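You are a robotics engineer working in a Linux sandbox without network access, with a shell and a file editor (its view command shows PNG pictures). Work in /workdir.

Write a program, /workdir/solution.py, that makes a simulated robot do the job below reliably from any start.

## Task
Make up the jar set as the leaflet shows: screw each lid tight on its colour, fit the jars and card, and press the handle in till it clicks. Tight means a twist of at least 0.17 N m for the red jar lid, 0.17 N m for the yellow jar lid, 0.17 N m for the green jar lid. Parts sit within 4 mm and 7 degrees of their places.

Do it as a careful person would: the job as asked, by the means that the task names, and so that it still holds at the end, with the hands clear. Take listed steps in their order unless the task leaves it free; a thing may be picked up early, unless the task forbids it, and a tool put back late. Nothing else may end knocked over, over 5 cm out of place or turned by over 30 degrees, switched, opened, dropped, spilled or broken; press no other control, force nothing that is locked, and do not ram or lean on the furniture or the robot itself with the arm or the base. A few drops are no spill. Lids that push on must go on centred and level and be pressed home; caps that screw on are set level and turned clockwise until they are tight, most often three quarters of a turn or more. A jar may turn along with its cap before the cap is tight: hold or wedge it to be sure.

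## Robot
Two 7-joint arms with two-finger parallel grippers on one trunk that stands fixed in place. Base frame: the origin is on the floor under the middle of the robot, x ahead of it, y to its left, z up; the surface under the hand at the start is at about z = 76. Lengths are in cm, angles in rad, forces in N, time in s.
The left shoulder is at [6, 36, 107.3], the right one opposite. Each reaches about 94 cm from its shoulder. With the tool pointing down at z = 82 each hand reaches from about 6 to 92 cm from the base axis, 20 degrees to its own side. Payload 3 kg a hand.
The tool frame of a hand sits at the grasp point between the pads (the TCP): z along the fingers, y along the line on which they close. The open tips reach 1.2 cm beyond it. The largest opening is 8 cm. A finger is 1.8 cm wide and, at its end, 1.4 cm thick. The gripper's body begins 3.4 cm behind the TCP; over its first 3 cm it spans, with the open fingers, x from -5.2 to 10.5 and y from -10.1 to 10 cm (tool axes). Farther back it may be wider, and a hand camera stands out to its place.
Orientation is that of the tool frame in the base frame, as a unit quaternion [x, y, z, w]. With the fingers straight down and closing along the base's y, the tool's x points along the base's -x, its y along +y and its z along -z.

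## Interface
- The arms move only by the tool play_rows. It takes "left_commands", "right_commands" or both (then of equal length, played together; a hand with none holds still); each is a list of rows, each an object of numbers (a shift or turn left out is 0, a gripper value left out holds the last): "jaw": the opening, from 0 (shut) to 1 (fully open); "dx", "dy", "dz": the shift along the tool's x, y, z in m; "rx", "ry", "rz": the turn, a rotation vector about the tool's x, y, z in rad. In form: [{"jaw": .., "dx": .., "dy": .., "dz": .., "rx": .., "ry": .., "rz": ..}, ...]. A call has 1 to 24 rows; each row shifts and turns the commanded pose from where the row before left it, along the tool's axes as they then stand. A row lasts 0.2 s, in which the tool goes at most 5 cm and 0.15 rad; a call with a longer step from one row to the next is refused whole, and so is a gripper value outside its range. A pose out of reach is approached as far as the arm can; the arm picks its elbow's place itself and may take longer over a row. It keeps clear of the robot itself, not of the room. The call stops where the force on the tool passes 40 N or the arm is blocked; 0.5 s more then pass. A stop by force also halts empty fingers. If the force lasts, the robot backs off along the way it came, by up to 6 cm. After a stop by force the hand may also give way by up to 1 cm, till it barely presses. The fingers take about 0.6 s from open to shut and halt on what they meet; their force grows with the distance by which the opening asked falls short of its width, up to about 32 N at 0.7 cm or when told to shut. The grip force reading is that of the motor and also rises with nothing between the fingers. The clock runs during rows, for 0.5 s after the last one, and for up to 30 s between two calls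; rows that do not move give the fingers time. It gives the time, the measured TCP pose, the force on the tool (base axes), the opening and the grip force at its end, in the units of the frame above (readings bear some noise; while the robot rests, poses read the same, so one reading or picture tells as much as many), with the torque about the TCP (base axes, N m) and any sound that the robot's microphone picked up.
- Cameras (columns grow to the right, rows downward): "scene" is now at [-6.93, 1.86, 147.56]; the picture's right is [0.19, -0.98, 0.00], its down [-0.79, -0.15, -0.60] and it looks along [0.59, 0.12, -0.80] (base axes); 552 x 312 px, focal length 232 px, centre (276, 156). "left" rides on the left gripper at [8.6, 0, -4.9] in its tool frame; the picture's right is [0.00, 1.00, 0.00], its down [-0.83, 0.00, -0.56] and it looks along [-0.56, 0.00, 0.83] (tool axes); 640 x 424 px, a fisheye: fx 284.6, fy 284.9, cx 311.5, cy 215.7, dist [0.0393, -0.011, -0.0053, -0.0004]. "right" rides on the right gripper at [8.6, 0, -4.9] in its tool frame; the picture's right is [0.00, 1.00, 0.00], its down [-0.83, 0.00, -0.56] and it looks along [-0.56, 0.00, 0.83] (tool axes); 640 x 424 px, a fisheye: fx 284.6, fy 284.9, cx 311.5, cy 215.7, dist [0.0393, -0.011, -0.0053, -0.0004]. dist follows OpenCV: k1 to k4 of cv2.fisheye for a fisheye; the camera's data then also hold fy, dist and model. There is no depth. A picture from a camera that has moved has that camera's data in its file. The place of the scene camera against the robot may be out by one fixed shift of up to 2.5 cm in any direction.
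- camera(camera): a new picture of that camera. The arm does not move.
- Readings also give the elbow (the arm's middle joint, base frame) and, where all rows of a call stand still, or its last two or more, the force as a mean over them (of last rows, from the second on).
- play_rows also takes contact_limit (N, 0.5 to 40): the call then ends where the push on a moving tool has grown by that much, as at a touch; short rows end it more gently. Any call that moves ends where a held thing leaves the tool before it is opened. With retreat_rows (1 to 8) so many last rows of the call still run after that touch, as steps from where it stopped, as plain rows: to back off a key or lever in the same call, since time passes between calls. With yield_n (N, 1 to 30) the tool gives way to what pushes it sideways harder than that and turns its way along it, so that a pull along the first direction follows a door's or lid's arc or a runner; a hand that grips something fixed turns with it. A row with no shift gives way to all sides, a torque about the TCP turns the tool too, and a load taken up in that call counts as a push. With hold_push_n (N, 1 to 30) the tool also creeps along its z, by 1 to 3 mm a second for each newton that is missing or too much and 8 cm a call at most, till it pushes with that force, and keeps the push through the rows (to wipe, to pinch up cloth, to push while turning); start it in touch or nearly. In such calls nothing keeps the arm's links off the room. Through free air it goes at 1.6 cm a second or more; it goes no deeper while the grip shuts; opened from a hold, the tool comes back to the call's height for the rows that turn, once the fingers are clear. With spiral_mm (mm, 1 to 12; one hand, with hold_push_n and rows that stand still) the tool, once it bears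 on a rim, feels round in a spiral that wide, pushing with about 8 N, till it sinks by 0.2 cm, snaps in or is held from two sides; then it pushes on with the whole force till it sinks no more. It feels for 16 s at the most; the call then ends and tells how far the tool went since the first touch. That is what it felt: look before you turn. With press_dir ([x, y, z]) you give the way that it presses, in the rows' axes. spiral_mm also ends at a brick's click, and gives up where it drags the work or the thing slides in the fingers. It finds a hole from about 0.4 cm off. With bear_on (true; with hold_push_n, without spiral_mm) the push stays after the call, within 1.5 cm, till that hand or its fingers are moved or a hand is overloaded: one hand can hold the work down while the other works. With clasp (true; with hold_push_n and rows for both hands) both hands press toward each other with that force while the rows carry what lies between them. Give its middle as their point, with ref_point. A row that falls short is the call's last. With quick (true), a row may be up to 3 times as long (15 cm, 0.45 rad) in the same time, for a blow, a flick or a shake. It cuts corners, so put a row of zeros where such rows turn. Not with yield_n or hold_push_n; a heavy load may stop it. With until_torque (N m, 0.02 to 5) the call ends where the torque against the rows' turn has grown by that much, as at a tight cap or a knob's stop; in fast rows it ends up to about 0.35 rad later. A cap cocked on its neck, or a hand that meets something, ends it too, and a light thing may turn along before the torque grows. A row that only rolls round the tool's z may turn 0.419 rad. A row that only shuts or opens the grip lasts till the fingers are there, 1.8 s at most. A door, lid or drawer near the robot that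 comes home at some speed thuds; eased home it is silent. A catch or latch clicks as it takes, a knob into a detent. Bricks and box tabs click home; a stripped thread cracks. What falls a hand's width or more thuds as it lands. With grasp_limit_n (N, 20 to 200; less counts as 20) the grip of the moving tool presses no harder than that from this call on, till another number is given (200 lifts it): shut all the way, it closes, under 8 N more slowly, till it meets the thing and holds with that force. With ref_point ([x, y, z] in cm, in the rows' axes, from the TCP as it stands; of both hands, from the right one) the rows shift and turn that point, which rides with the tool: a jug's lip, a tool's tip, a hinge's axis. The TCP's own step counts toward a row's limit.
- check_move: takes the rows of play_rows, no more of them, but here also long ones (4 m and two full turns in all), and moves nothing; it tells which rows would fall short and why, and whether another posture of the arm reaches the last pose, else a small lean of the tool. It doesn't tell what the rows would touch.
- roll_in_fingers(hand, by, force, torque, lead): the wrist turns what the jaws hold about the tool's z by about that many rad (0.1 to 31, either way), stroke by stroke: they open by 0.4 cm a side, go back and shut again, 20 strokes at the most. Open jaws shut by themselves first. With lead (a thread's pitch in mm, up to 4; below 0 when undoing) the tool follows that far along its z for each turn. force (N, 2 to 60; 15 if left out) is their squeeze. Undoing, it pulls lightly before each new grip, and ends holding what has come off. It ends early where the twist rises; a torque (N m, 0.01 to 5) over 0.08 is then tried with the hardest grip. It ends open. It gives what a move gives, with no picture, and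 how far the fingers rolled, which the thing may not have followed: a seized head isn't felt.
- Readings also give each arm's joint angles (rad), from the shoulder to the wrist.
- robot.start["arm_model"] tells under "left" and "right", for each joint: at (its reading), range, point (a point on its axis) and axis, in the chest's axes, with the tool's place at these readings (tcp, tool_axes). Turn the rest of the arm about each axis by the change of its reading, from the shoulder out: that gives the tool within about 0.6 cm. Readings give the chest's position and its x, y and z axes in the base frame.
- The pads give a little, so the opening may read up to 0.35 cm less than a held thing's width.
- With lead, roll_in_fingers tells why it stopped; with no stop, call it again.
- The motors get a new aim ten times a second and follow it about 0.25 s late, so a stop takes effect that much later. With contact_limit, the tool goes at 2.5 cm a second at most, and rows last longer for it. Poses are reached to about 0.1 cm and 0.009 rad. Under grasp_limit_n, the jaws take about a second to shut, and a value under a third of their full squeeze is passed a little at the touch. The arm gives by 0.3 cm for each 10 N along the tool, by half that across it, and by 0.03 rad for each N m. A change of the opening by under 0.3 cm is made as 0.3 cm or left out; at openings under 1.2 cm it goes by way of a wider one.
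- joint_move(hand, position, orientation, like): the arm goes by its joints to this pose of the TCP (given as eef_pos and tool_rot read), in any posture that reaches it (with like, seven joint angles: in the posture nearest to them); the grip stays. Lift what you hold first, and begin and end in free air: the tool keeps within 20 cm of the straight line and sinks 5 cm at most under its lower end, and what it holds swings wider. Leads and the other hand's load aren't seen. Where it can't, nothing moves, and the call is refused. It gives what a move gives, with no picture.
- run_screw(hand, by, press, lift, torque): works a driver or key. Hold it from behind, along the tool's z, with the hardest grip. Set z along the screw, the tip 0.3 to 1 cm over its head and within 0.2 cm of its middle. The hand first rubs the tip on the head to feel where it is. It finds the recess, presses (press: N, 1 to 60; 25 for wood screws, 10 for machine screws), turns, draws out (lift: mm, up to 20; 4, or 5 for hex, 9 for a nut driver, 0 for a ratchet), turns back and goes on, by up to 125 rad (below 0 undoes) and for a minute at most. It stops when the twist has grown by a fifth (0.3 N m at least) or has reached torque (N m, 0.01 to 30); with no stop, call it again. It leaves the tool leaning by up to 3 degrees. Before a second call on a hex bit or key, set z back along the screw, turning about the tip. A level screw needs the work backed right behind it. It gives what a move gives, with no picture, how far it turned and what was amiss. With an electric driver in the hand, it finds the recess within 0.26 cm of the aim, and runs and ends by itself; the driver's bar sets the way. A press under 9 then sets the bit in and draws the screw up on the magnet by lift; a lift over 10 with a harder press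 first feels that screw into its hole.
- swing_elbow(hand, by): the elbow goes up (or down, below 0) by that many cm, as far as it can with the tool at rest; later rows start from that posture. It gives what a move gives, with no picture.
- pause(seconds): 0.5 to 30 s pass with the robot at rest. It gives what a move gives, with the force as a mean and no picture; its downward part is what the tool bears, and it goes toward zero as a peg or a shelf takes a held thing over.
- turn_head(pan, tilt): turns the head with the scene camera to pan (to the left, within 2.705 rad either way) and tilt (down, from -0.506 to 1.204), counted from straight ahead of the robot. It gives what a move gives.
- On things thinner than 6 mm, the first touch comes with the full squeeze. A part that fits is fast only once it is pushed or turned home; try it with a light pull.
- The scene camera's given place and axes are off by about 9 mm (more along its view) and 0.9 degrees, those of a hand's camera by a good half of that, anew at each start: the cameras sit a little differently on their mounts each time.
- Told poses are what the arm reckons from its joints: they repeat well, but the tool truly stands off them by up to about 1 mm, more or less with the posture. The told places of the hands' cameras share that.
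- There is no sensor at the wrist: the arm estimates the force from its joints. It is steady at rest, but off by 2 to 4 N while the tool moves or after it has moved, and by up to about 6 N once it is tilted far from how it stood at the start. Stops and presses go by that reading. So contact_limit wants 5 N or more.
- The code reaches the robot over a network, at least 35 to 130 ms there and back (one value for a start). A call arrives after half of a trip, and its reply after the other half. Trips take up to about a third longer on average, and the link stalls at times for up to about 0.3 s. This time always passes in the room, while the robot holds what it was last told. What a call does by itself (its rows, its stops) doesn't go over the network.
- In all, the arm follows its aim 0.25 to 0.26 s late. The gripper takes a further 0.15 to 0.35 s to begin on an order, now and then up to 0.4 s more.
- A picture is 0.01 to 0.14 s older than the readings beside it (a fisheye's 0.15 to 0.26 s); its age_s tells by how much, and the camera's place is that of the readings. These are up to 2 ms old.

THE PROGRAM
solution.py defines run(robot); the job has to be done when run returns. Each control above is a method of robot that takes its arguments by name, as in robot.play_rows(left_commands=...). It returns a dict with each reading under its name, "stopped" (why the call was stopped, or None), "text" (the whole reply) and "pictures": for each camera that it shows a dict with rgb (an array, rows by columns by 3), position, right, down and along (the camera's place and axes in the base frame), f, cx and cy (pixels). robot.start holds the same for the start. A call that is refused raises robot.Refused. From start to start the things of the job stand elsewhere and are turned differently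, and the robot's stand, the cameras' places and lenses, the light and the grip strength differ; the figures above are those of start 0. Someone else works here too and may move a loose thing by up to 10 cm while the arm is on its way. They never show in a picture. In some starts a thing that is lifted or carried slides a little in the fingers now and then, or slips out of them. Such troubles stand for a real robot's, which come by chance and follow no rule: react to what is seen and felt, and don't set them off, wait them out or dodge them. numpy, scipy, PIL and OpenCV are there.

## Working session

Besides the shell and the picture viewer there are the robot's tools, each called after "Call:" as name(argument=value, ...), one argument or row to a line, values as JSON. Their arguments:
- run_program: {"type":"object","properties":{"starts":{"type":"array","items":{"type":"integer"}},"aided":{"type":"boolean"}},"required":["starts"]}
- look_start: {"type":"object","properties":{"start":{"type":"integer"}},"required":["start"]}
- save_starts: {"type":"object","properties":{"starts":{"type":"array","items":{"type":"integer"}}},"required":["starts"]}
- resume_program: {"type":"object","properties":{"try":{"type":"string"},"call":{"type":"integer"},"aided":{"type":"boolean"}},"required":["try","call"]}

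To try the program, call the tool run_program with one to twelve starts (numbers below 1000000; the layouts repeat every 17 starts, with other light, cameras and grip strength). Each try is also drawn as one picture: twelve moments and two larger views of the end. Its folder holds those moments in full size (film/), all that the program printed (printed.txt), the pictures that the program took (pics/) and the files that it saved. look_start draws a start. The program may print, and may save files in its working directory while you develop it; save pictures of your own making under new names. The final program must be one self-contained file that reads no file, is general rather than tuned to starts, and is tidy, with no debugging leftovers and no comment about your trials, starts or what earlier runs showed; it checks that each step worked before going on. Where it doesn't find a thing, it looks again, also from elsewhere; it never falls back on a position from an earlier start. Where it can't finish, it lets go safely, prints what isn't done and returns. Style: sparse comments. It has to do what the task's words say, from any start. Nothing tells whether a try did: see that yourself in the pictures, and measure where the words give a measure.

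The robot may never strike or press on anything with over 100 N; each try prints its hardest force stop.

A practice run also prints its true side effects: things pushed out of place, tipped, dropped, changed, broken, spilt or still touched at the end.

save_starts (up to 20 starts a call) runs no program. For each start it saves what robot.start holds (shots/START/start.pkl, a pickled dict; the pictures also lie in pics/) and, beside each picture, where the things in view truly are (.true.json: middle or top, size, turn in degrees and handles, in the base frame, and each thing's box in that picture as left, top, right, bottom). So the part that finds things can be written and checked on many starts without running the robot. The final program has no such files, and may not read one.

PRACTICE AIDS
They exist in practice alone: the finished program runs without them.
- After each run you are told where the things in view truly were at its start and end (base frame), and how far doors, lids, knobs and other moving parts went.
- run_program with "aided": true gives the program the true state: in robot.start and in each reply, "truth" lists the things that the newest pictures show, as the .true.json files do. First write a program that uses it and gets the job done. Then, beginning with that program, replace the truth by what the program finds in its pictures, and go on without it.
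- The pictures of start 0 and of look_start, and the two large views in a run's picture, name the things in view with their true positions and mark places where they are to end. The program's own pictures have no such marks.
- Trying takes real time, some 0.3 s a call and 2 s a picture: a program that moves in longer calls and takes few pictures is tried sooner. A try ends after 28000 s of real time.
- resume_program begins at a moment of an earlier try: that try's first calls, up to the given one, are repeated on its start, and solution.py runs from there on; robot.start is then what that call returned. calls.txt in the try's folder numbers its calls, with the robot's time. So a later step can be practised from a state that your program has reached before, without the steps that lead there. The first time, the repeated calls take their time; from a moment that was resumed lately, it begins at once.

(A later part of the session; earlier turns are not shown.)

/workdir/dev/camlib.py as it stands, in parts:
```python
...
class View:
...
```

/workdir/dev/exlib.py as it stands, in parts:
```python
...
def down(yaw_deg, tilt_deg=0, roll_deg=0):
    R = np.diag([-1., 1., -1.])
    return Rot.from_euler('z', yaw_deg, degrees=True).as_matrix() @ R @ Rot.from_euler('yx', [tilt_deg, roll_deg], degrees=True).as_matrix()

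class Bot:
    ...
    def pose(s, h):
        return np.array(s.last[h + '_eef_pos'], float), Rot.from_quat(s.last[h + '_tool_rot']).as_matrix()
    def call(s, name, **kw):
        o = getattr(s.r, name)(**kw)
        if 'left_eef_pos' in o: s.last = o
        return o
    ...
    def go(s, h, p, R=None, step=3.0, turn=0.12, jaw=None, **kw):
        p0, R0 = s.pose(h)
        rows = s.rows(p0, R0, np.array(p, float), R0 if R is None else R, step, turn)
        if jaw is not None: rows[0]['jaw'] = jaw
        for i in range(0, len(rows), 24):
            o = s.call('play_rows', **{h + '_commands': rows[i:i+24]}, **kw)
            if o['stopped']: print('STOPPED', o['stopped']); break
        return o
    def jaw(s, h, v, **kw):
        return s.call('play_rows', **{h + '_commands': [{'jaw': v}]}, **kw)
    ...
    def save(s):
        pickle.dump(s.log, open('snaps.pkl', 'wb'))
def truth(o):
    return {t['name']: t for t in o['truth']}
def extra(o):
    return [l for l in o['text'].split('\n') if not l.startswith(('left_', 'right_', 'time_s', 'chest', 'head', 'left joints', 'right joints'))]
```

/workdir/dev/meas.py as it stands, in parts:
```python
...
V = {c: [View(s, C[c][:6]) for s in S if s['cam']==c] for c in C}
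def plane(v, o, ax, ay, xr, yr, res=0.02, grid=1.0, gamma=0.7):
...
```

```bash
cd /workdir; cat > dev/ex4.py <<'EOF'
def run(robot):
    b = Bot(robot)
    def yaw(): R = b.pose('left')[1]; return math.degrees(math.atan2(-R[1,0], -R[0,0]))
    def tr():
        t = truth(b.call('camera', camera='left'))
        return [int(t[n]['yaw']) for n in ('red jar lid', 'red sweet jar', 'wooden jar carrier')], t['red jar lid']['centre'][2]
    def st(o): print('%.2f/%.0f/%.2f' % (o['left_eef_pos'][2], o['left_contact_force'][2], o['left_ft_torque'][2]), *extra(o), end=' ')
    done = False
    for k in range(9):
        st(b.call('play_rows', left_commands=[dict(dz=0.001)] * 4))
        for j in range(6):
            o = b.call('play_rows', left_commands=[dict(rz=0.0655, dz=0.004 * 0.0655 / 6.283)] * 4); st(o)
            if o['left_ft_torque'][2] > 0.45: done = True; break
        t = tr(); print('%.1f' % yaw(), t, b.last['left_grip_width'])
        if done or abs(t[0][2] + 90) > 4: break
        b.call('play_rows', left_commands=[dict(dz=-0.004)])
        b.jaw('left', 0.75)
        b.go('left', [54.3, 14.5, t[1] + 0.9], down(-45)); st(b.jaw('left', 0.0))
    b.call('play_rows', left_commands=[dict(dz=-0.004)])
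    b.jaw('left', 0.75)
    b.go('left', [54.3, 14.5, t[1] + 0.9], down(-75)); b.jaw('left', 0.0)
    st(b.call('play_rows', left_commands=[dict(dz=0.001)] * 7))
    for k in range(8):
        o = b.call('play_rows', left_commands=[dict(rz=0.01745 * 2)]); st(o); print(tr())
    for k in range(16):
        o = b.call('play_rows', left_commands=[dict(rz=-0.01745 * 2)]); st(o); print('-', tr())
EOF
cat dev/exlib.py dev/ex4.py > solution.py
```

```text
(no output)
```

Call:
resume_program(
  try="006_start0",
  call=34,
  aided=true,
)

```text
start 0: the program ran to its end; ended at 172 s after 121 calls; force stops 0; side effects: jar yellow on the floor; jar lid red is still touched; picture: runs/012_start0/film.png
truly, at the start (base frame, cm): wooden jar carrier middle [53.3, 7.9, 78.4], turned -90.0 degrees; red sweet jar middle [52.3, 28.0, 80.5], turned -107.0 degrees; yellow sweet jar middle [42.7, 1.1, 80.5], turned 119.0 degrees; green sweet jar middle [36.5, 39.6, 80.5], turned -97.0 degrees; whale card middle [59.8, -13.1, 79.7], turned -90.0 degrees; red jar lid middle [52.0, -12.6, 77.7], turned 91.0 degrees; yellow jar lid middle [41.6, 9.5, 77.7], turned 118.0 degrees; green jar lid middle [34.5, -5.5, 77.4], turned 179.0 degrees; carrying handle middle [51.3, -24.6, 83.8], turned 0.0 degrees; gift with a red bow middle [76.0, 35.7, 85.9], turned -89.0 degrees; handle holder middle [51.3, -24.6, 77.9], turned 0.0 degrees; slotted block middle [59.8, -13.1, 77.7], turned -90.0 degrees; beige work board middle [50.3, 7.9, 76.4], turned -90.0 degrees; leaflet middle [76.5, -0.9, 89.3], turned -89.0 degrees; maroon gift middle [76.1, 35.9, 79.2], turned -91.0 degrees
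truly, at the end (base frame, cm): wooden jar carrier middle [47.6, 14.6, 78.4], turned -171.0 degrees; red sweet jar middle [54.3, 14.7, 81.3], turned -166.0 degrees; yellow sweet jar middle [44.6, 9.6, 2.5], turned 98.0 degrees; green sweet jar middle [36.5, 39.6, 80.5], turned -97.0 degrees; whale card middle [59.8, -13.1, 79.7], turned -90.0 degrees; red jar lid middle [54.3, 14.7, 84.5], turned -11.0 degrees; yellow jar lid middle [37.7, 18.0, 77.7], turned 135.0 degrees; green jar lid middle [34.5, -5.5, 77.4], turned 178.0 degrees; carrying handle middle [51.3, -24.6, 83.8], turned 0.0 degrees; beige work board middle [50.3, 7.9, 76.4], turned -90.0 degrees; leaflet middle [76.5, -0.9, 89.3], turned -89.0 degrees; slotted block middle [59.8, -13.1, 77.7], turned -90.0 degrees; gift with a red bow middle [76.0, 35.7, 85.9], turned -89.0 degrees; maroon gift middle [76.1, 35.9, 79.2], turned -91.0 degrees; handle holder middle [51.3, -24.6, 77.9], turned 0.0 degrees
85.94/10/0.13 85.91/9/-0.10 85.91/10/-0.08 85.86/10/-0.06 85.84/6/0.05 85.82/6/-0.16 85.81/9/0.00 -135.0 ([46, -94, -90], 84.9) 4.92
85.79/1/-0.04 85.78/10/-0.04 85.76/11/-0.08 85.75/10/-0.25 85.73/8/0.19 85.71/8/-0.20 85.69/9/-0.02 85.66/8/0.02 -134.9 ([-44, -94, -90], 84.8) 4.98
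85.67/2/-0.06 85.66/11/-0.09 85.65/11/0.17 85.63/12/-0.18 85.62/11/-0.04 85.60/8/0.00 85.58/10/0.09 85.53/8/-0.01 -135.0 ([-134, -95, -90], 84.7) 4.92
85.63/2/-0.14 85.63/11/-0.14 85.61/10/-0.12 85.59/10/0.07 85.58/8/-0.03 85.54/7/0.00 85.52/8/-0.19 85.50/8/-0.10 -134.6 ([137, -95, -90], 84.6) 4.98
85.50/1/-0.15 85.47/10/-0.02 85.46/10/-0.14 85.44/9/0.08 85.42/6/-0.13 85.41/7/-0.14 85.38/9/-0.04 85.38/9/0.23 -134.5 ([49, -95, -90], 84.6) 4.92
85.47/1/0.04 85.46/10/0.03 85.44/9/0.29 85.45/9/0.43 85.44/7/0.13 85.42/8/0.22 85.45/8/0.27 heard: thud 85.43/8/0.41 heard: thud -134.1 ([-36, -171, -166], 84.5) 4.95
85.39/16/-0.12 85.37/15/0.49 ([-37, -172, -167], 84.5)
85.35/16/0.39 ([-37, -172, -167], 84.5)
85.31/14/0.36 ([-38, -172, -167], 84.5)
85.26/13/0.35 ([-38, -172, -167], 84.5)
85.24/12/0.50 ([-38, -173, -167], 84.5)
85.25/11/0.58 ([-40, -175, -169], 84.5)
85.25/12/0.57 ([-42, -177, -171], 84.5)
85.22/13/0.61 ([-42, -177, -171], 84.5)
85.22/13/-0.10 - ([-41, -177, -171], 84.5)
85.22/13/-0.19 - ([-39, -174, -171], 84.5)
85.22/13/-0.12 - ([-37, -172, -171], 84.5)
85.22/12/-0.06 - ([-35, -170, -171], 84.5)
85.22/13/-0.24 - ([-34, -169, -171], 84.5)
85.22/13/-0.08 - ([-31, -166, -171], 84.5)
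85.22/12/-0.25 - ([-30, -166, -171], 84.5)
85.22/12/-0.24 - ([-28, -166, -171], 84.5)
85.22/12/-0.36 - ([-26, -166, -171], 84.5)
85.23/12/-0.42 - ([-24, -166, -171], 84.5)
85.23/12/-0.42 - ([-22, -166, -171], 84.5)
85.23/13/-0.31 - ([-20, -166, -171], 84.5)
85.23/11/-0.10 - ([-18, -166, -171], 84.5)
85.24/11/-0.30 - ([-16, -166, -171], 84.5)
85.24/12/-0.25 - ([-14, -166, -171], 84.5)
85.24/12/-0.33 - ([-11, -166, -171], 84.5)
```

```bash
cd /workdir; cat > dev/meas2.py <<'EOF'
import sys; sys.path.insert(0,'dev')
from meas import *
S5 = pickle.load(open('runs/005_start0/snaps.pkl','rb'))
def toolframe(s, cam='left'):
    st = s['state']; return np.array(st[cam+'_eef_pos']), Rot.from_quat(st[cam+'_tool_rot']).as_matrix()
ims=[]
for k in (3, 5):
    s = S5[k]; v = View(s, C['left'][:6]); p, R = toolframe(s); print(s['tag'], s['state']['left_grip_width'])
    ims.append(plane(v, p + R[:,0]*0.9, R[:,1], -R[:,2], (-8,8), (-2.5,5), res=0.0125, gamma=0.5))
cv2.imwrite('tmp/a.png', np.vstack(ims))
EOF
python3 dev/meas2.py
```

```text
hover 0.0
after 7.17
```

View /workdir/tmp/a.png

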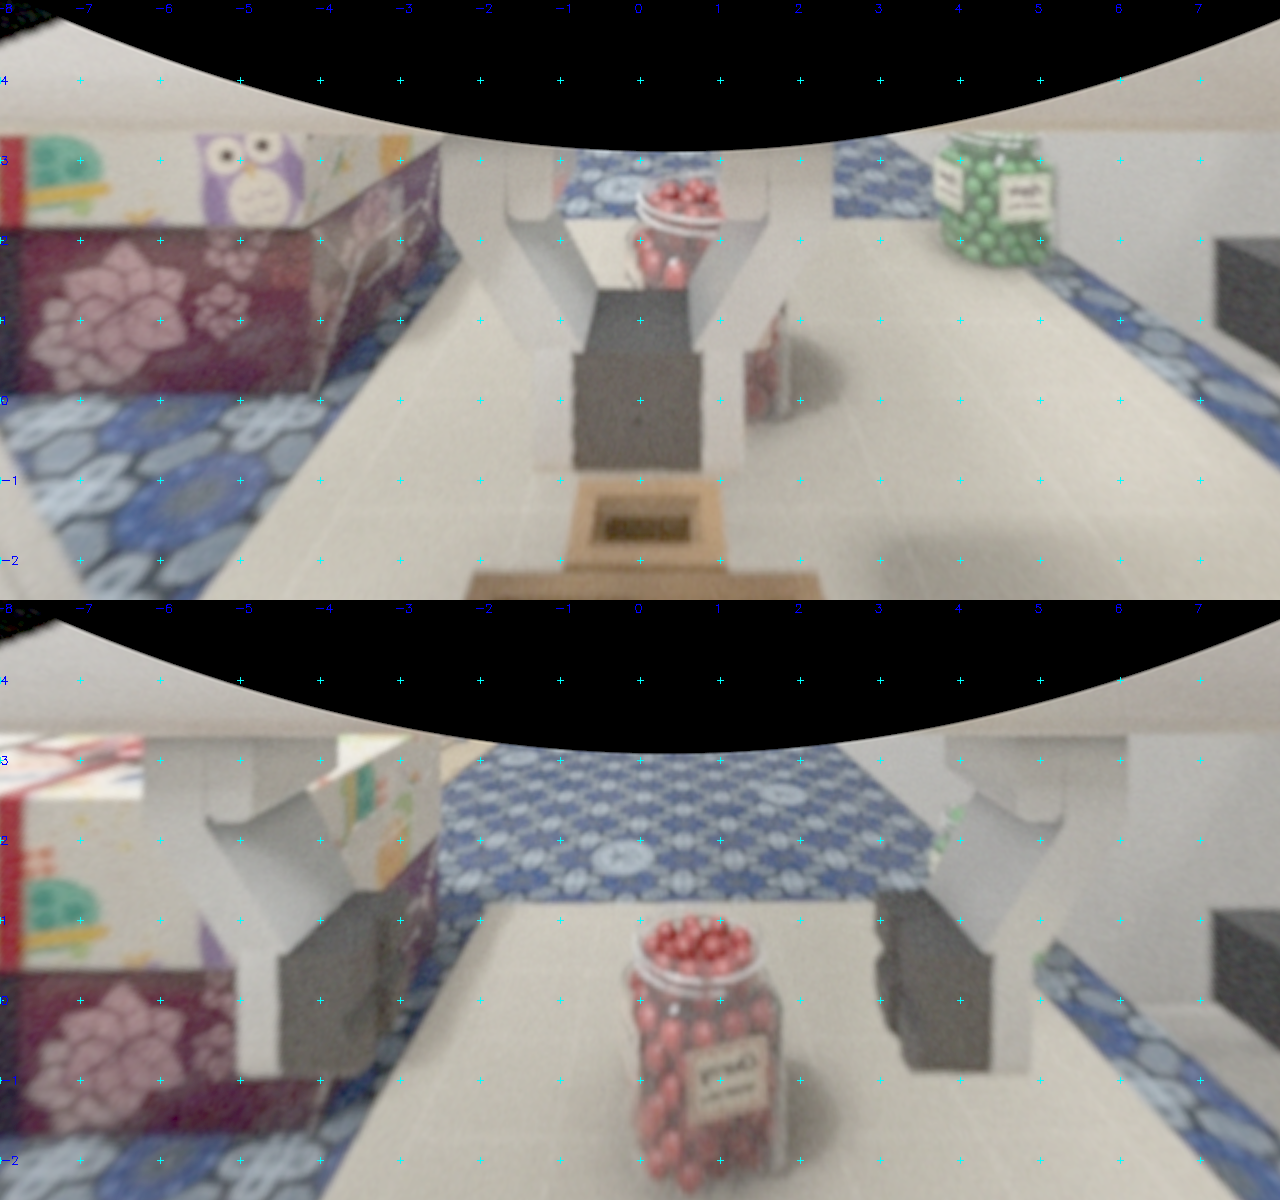

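```bash
cd /workdir; cat > dev/meas3.py <<'EOF'
import sys; sys.path.insert(0,'dev')
from meas import *
Rr = V['right']
a = plane(Rr[7], [51.3,-24.6+0.9,77.4], [-1,0,0],[0,0,1],(-14,14),(-2,14),res=0.025)
b = plane(Rr[6], [51.3,-24.6+0.9,77.4], [-1,0,0],[0,0,1],(-14,14),(-2,14),res=0.025)
c = plane(Rr[12], [59.7,-13.1,77.4], [0,-1,0],[0,0,1],(-5,5),(-1,6),res=0.018)
d = plane(Rr[14], [59.7,-13.1,77.4], [0,-1,0],[0,0,1],(-5,5),(-1,6),res=0.018)
e = np.hstack([c,d]); e = cv2.copyMakeBorder(e,0,0,0,a.shape[1]-e.shape[1],0)
cv2.imwrite('tmp/a.png', np.vstack([a,b,e]))
EOF
python3 dev/meas3.py
```

```text
(no output)
```

View /workdir/tmp/a.png

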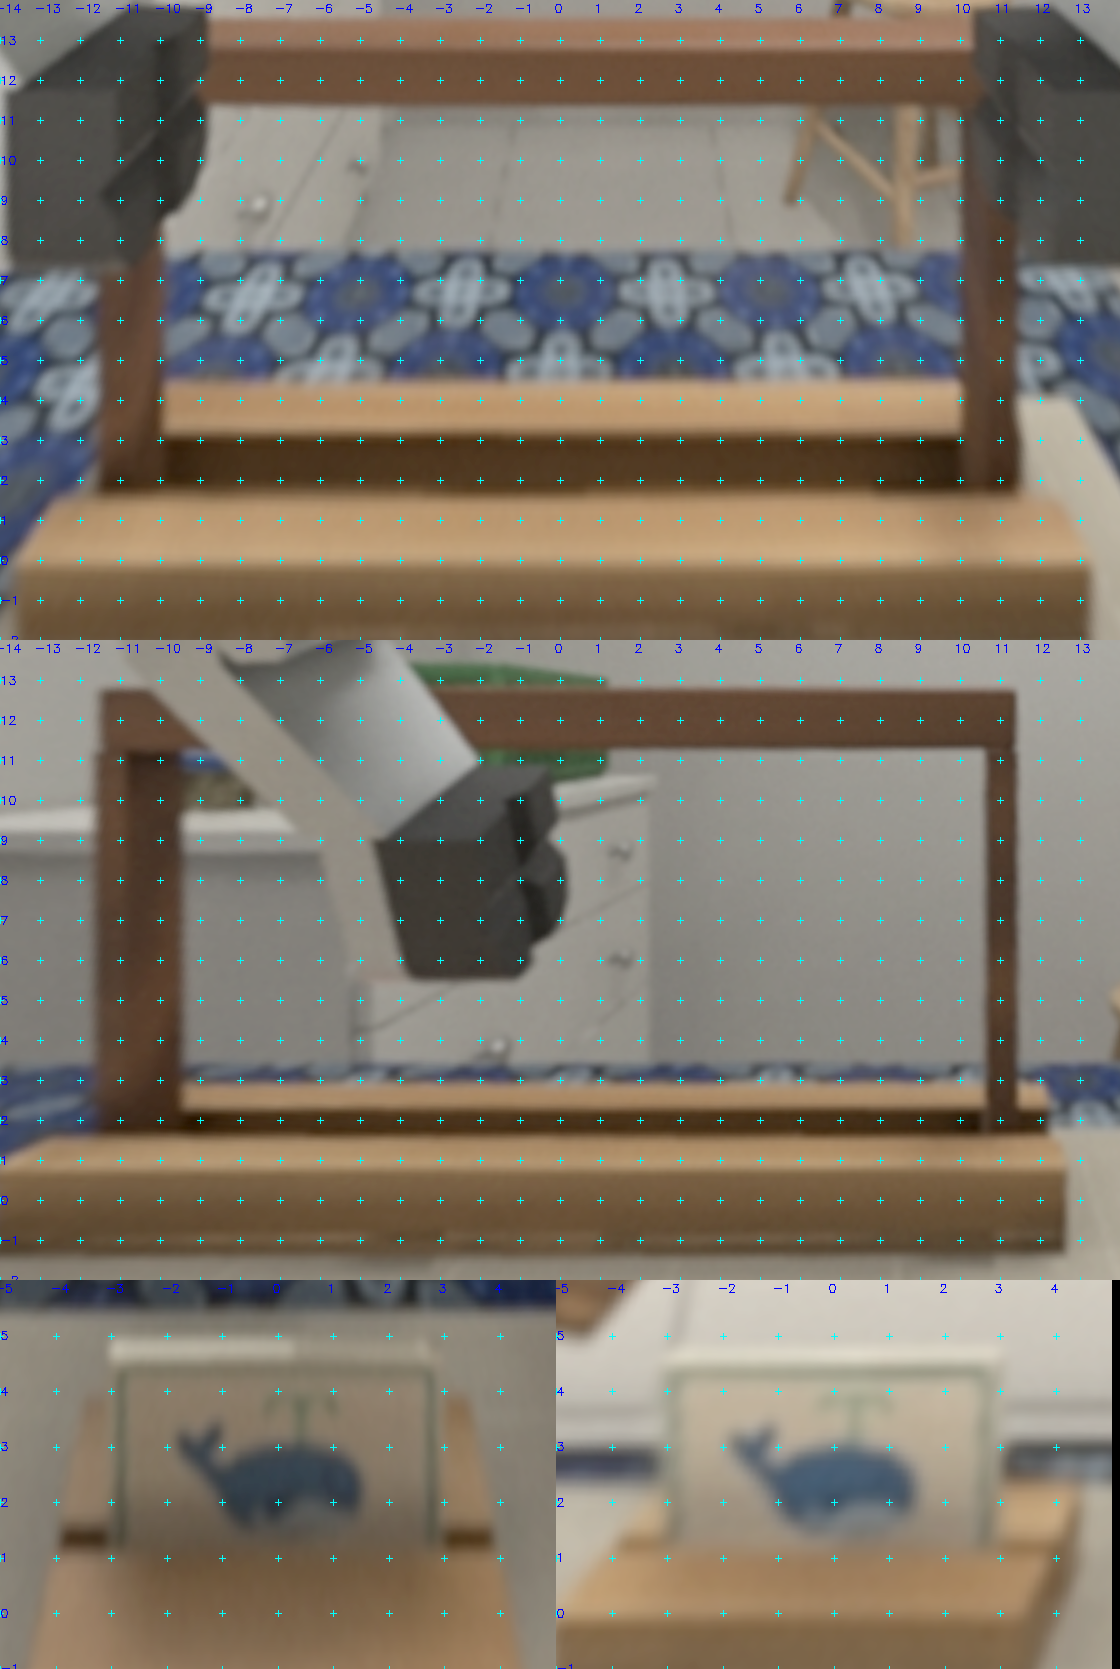

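```bash
cd /workdir; cat > dev/ex5.py <<'EOF'
def run(robot):
    b = Bot(robot)
    T = truth(robot.start); h = 'right'
    def tr(*names):
        o = b.call('camera', camera=h); t = truth(o); T.update(t)
        for n in names: print('   TRUE', n, [t.get(n, {}).get(k) for k in ('centre', 'yaw', 'tilt', 'foot_top_z')])
    def snap(tag): b.call('pause', seconds=0.5); b.snap(h, tag)
    def st(tag):
        o = b.last; print(tag, o[h+'_eef_pos'], o[h+'_contact_force'], o[h+'_grip_width'], extra(o))
    b.go('left', [40, 50, 110], down(0))
    b.go(h, [44, -12, 100], down(0), jaw=0.0); b.go(h, [44, -10, 95], down(-90)); b.go(h, [44, -10, 79], down(-90)); b.go(h, [44, -10, 77.5], step=0.1, contact_limit=6); st('touch')
    b.go(h, [44, -10, 92], down(-90))
    cx, cy, _ = T['wooden jar carrier']['centre']
    kx, ky, _ = T['whale card']['centre']
    for k in range(3):
        b.go(h, [kx, ky, 88], down(-90), jaw=0.3); snap('card'); b.go(h, [kx, ky, 82.2], down(-90), step=1); b.jaw(h, 0.0); st('grip'); snap('cardheld')
        o = b.go(h, [kx, ky, 88], step=1); st('lift'); tr('whale card')
        if not o['stopped']: break
    sx = cx - 3.41; t = math.radians(8)
    def at(z): return [sx - 4.8 * math.sin(t), cy + 0.05, z + 4.8 * math.cos(t)]
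    R = Rot.from_euler('y', -8, degrees=True).as_matrix() @ down(-90)
    b.go(h, at(86), R); b.go(h, at(80), R); b.go(h, at(80), R); snap('hover'); tr('whale card')
    b.go(h, at(78.2), R, step=0.2, contact_limit=6); st('in'); tr('whale card', 'wooden jar carrier'); snap('in')
    b.jaw(h, 0.1); tr('whale card'); b.go(h, at(87), R); tr('whale card', 'wooden jar carrier'); snap('out')
    hx, hy, _ = T['carrying handle']['centre']
    for k in range(3):
        b.go(h, [hx, hy, 97], down(0), jaw=0.6); snap('handle'); b.go(h, [hx, hy, 89.7], down(0), step=1); b.jaw(h, 0.0); st('grip'); snap('handleheld')
        o = b.go(h, [hx, hy, 100], step=1); st('lift'); tr('carrying handle'); snap('lifted')
        if not o['stopped']: break
    b.go(h, [cx + 1.02, cy + 0.05, 100], down(90)); b.go(h, [cx + 1.02, cy + 0.05, 93.2], down(90)); b.go(h, [cx + 1.02, cy + 0.05, 93.2], down(90)); snap('hover'); tr('carrying handle')
    b.go(h, [cx + 1.02, cy + 0.05, 89.5], down(90), step=0.2, contact_limit=6); st('in'); tr('carrying handle', 'wooden jar carrier'); snap('in')
    b.jaw(h, 0.5); tr('carrying handle'); p = b.pose(h)[0]
    b.go(h, p + [0, 0, 3.5]); b.jaw(h, 0.0); b.go(h, p, step=0.2, contact_limit=6); st('touch')
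    for k in range(12):
        o = b.call('play_rows', right_commands=[dict(dz=0.001)] * 1); st('press')
        if o['stopped']: break
    tr('carrying handle'); b.go(h, p + [0, 0, 8]); tr('carrying handle'); snap('end')
    b.save()
EOF
cat dev/exlib.py dev/ex5.py > solution.py
```

```text
(no output)
```

Call:
run_program(
  starts=[0],
  aided=true,
)

```text
start 0: the program ran to its end; ended at 82 s after 74 calls; force stops 0; side effects: none; picture: runs/013_start0/film.png
truly, at the start (base frame, cm): wooden jar carrier middle [53.3, 7.9, 78.4], turned -90.0 degrees; red sweet jar middle [52.3, 28.0, 80.5], turned -107.0 degrees; yellow sweet jar middle [42.7, 1.1, 80.5], turned 119.0 degrees; green sweet jar middle [36.5, 39.6, 80.5], turned -97.0 degrees; whale card middle [59.8, -13.1, 79.7], turned -90.0 degrees; red jar lid middle [52.0, -12.6, 77.7], turned 91.0 degrees; yellow jar lid middle [41.6, 9.5, 77.7], turned 118.0 degrees; green jar lid middle [34.5, -5.5, 77.4], turned 179.0 degrees; carrying handle middle [51.3, -24.6, 83.8], turned 0.0 degrees; gift with a red bow middle [76.0, 35.7, 85.9], turned -89.0 degrees; handle holder middle [51.3, -24.6, 77.9], turned 0.0 degrees; slotted block middle [59.8, -13.1, 77.7], turned -90.0 degrees; beige work board middle [50.3, 7.9, 76.4], turned -90.0 degrees; leaflet middle [76.5, -0.9, 89.3], turned -89.0 degrees; maroon gift middle [76.1, 35.9, 79.2], turned -91.0 degrees
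truly, at the end (base frame, cm): wooden jar carrier middle [53.5, 8.0, 78.4], turned -90.0 degrees; red sweet jar middle [52.3, 28.0, 80.5], turned -107.0 degrees; yellow sweet jar middle [42.7, 1.1, 80.5], turned 119.0 degrees; green sweet jar middle [36.5, 39.6, 80.5], turned -97.0 degrees; whale card middle [50.0, 8.0, 80.0], turned -90.0 degrees; red jar lid middle [52.0, -12.6, 77.7], turned 91.0 degrees; yellow jar lid middle [41.6, 9.5, 77.7], turned 118.0 degrees; green jar lid middle [34.5, -5.5, 77.4], turned 179.0 degrees; carrying handle middle [54.4, 8.0, 84.1], turned 90.0 degrees; beige work board middle [50.3, 7.9, 76.4], turned -90.0 degrees; leaflet middle [76.5, -0.9, 89.3], turned -89.0 degrees; slotted block middle [59.8, -13.1, 77.7], turned -90.0 degrees; gift with a red bow middle [76.0, 35.7, 85.9], turned -89.0 degrees; handle holder middle [51.3, -24.6, 77.9], turned 0.0 degrees; maroon gift middle [76.1, 35.9, 79.2], turned -91.0 degrees
3] 0.15 ["stopped in row 10 (right hand): the force on the tool changed by as much as was asked; the commanded pose now lies on the row's line, as far along as the tool got"]
   TRUE whale card [[49.6, 7.9, 80.4], -90.0, 8, [78.1, 82.7]]
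   TRUE wooden jar carrier [[53.3, 7.9, 78.4], -90.0, 0, [76.9, 79.9]]
   TRUE whale card [[49.7, 7.9, 80.0], -90.0, 4, [77.7, 82.3]]
   TRUE whale card [[49.7, 7.9, 80.0], -90.0, 4, [77.7, 82.3]]
   TRUE wooden jar carrier [[53.3, 7.9, 78.4], -90.0, 0, [76.9, 79.9]]
grip [51.28, -24.56, 89.71] [0.0, 0.0, 0.2] 1.74 []
lift [51.29, -24.61, 100.04] [0.3, -0.5, 0.0] 1.74 []
   TRUE carrying handle [[51.3, -24.7, 94.1], 0.0, 0, [87.7, 100.6]]
   TRUE carrying handle [[54.3, 8.0, 87.0], 90.0, 0, [80.6, 93.4]]
STOPPED stopped in row 18 (right hand): the force on the tool changed by as much as was asked; the commanded pose now lies on the row's line, as far along as the tool got
in [54.3, 7.91, 90.24] [0.8, 0.1, -1.9] 1.74 ['heard: snap', "stopped in row 18 (right hand): the force on the tool changed by as much as was asked; the commanded pose now lies on the row's line, as far along as the tool got"]
   TRUE carrying handle [[54.3, 7.9, 84.1], 90.0, 0, [77.7, 90.5]]
   TRUE wooden jar carrier [[53.3, 7.9, 78.4], -90.0, 0, [76.9, 79.9]]
   TRUE carrying handle [[54.4, 8.0, 84.1], 90.0, 0, [77.7, 90.5]]
STOPPED stopped in row 14 (right hand): the force on the tool changed by as much as was asked; the commanded pose now lies on the row's line, as far along as the tool got
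touch [54.32, 7.91, 91.75] [0.3, 0.3, 0.8] 0.0 ["stopped in row 14 (right hand): the force on the tool changed by as much as was asked; the commanded pose now lies on the row's line, as far along as the tool got"]
press [54.32, 7.91, 91.75] [0.1, 0.1, 2.9] 0.0 []
press [54.32, 7.92, 91.75] [-0.2, -0.4, 5.2] 0.0 []
press [54.32, 7.92, 91.74] [-0.7, -1.0, 7.1] 0.0 []
press [54.32, 7.92, 91.74] [-1.0, -1.6, 9.3] 0.0 []
press [54.33, 7.93, 91.74] [-1.5, -2.2, 11.5] 0.0 []
press [54.33, 7.93, 91.74] [-1.9, -2.8, 13.6] 0.0 []
press [54.34, 7.94, 91.74] [-2.3, -3.3, 15.7] 0.0 []
press [54.33, 7.94, 91.74] [-0.4, -2.8, 17.3] 0.0 []
press [54.33, 7.95, 91.74] [-0.6, -3.2, 19.4] 0.0 []
press [54.34, 7.95, 91.74] [-0.9, -3.8, 21.3] 0.0 []
press [54.34, 7.96, 91.74] [-1.4, -4.3, 23.4] 0.0 []
press [54.34, 7.96, 91.74] [-1.7, -5.0, 25.5] 0.0 []
   TRUE carrying handle [[54.4, 8.0, 84.1], 90.0, 0, [77.7, 90.5]]
   TRUE carrying handle [[54.4, 8.0, 84.1], 90.0, 0, [77.7, 90.5]]
```

```bash
cd /workdir; head -9 runs/013_start0/printed.txt | cut -c1-150; F=($(ls runs/013_start0/pics/*right.png)); python3 - <<'EOF'
import pickle
from PIL import Image
S=pickle.load(open('/workdir/runs/013_start0/snaps.pkl','rb'))
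print([s['tag'] for s in S])
W=Image.new('RGB',(640*3,424*3))
for i,s in enumerate([S[k] for k in (0,1,2,4,5,7,8,9,10)]): W.paste(Image.fromarray(s['rgb']).rotate(180),(640*(i%3),424*(i//3)))
W.save('/workdir/tmp/a.png')
EOF
```

```text
STOPPED stopped in row 5 (right hand): the force on the tool changed by as much as was asked; the commanded pose now lies on the row's line, as far al
touch [43.98, -9.86, 79.05] [0.6, 0.6, 1.7] 0.0 ["stopped in row 5 (right hand): the force on the tool changed by as much as was asked; the commanded 
grip [59.84, -13.06, 82.2] [-0.1, -0.6, 0.9] 0.15 []
lift [59.84, -13.12, 88.01] [0.1, 1.2, -0.5] 0.15 []
   TRUE whale card [[59.8, -13.1, 85.5], -90.0, 0, [83.2, 87.8]]
   TRUE whale card [[49.6, 7.9, 82.3], -90.0, 8, [80.0, 84.6]]
STOPPED stopped in row 10 (right hand): the force on the tool changed by as much as was asked; the commanded pose now lies on the row's line, as far a
in [49.25, 7.92, 82.93] [0.6, 1.0, 1.3] 0.15 ["stopped in row 10 (right hand): the force on the tool changed by as much as was asked; the commanded po
   TRUE whale card [[49.6, 7.9, 80.4], -90.0, 8, [78.1, 82.7]]
['card', 'cardheld', 'hover', 'in', 'out', 'handle', 'handleheld', 'lifted', 'hover', 'in', 'end']
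```

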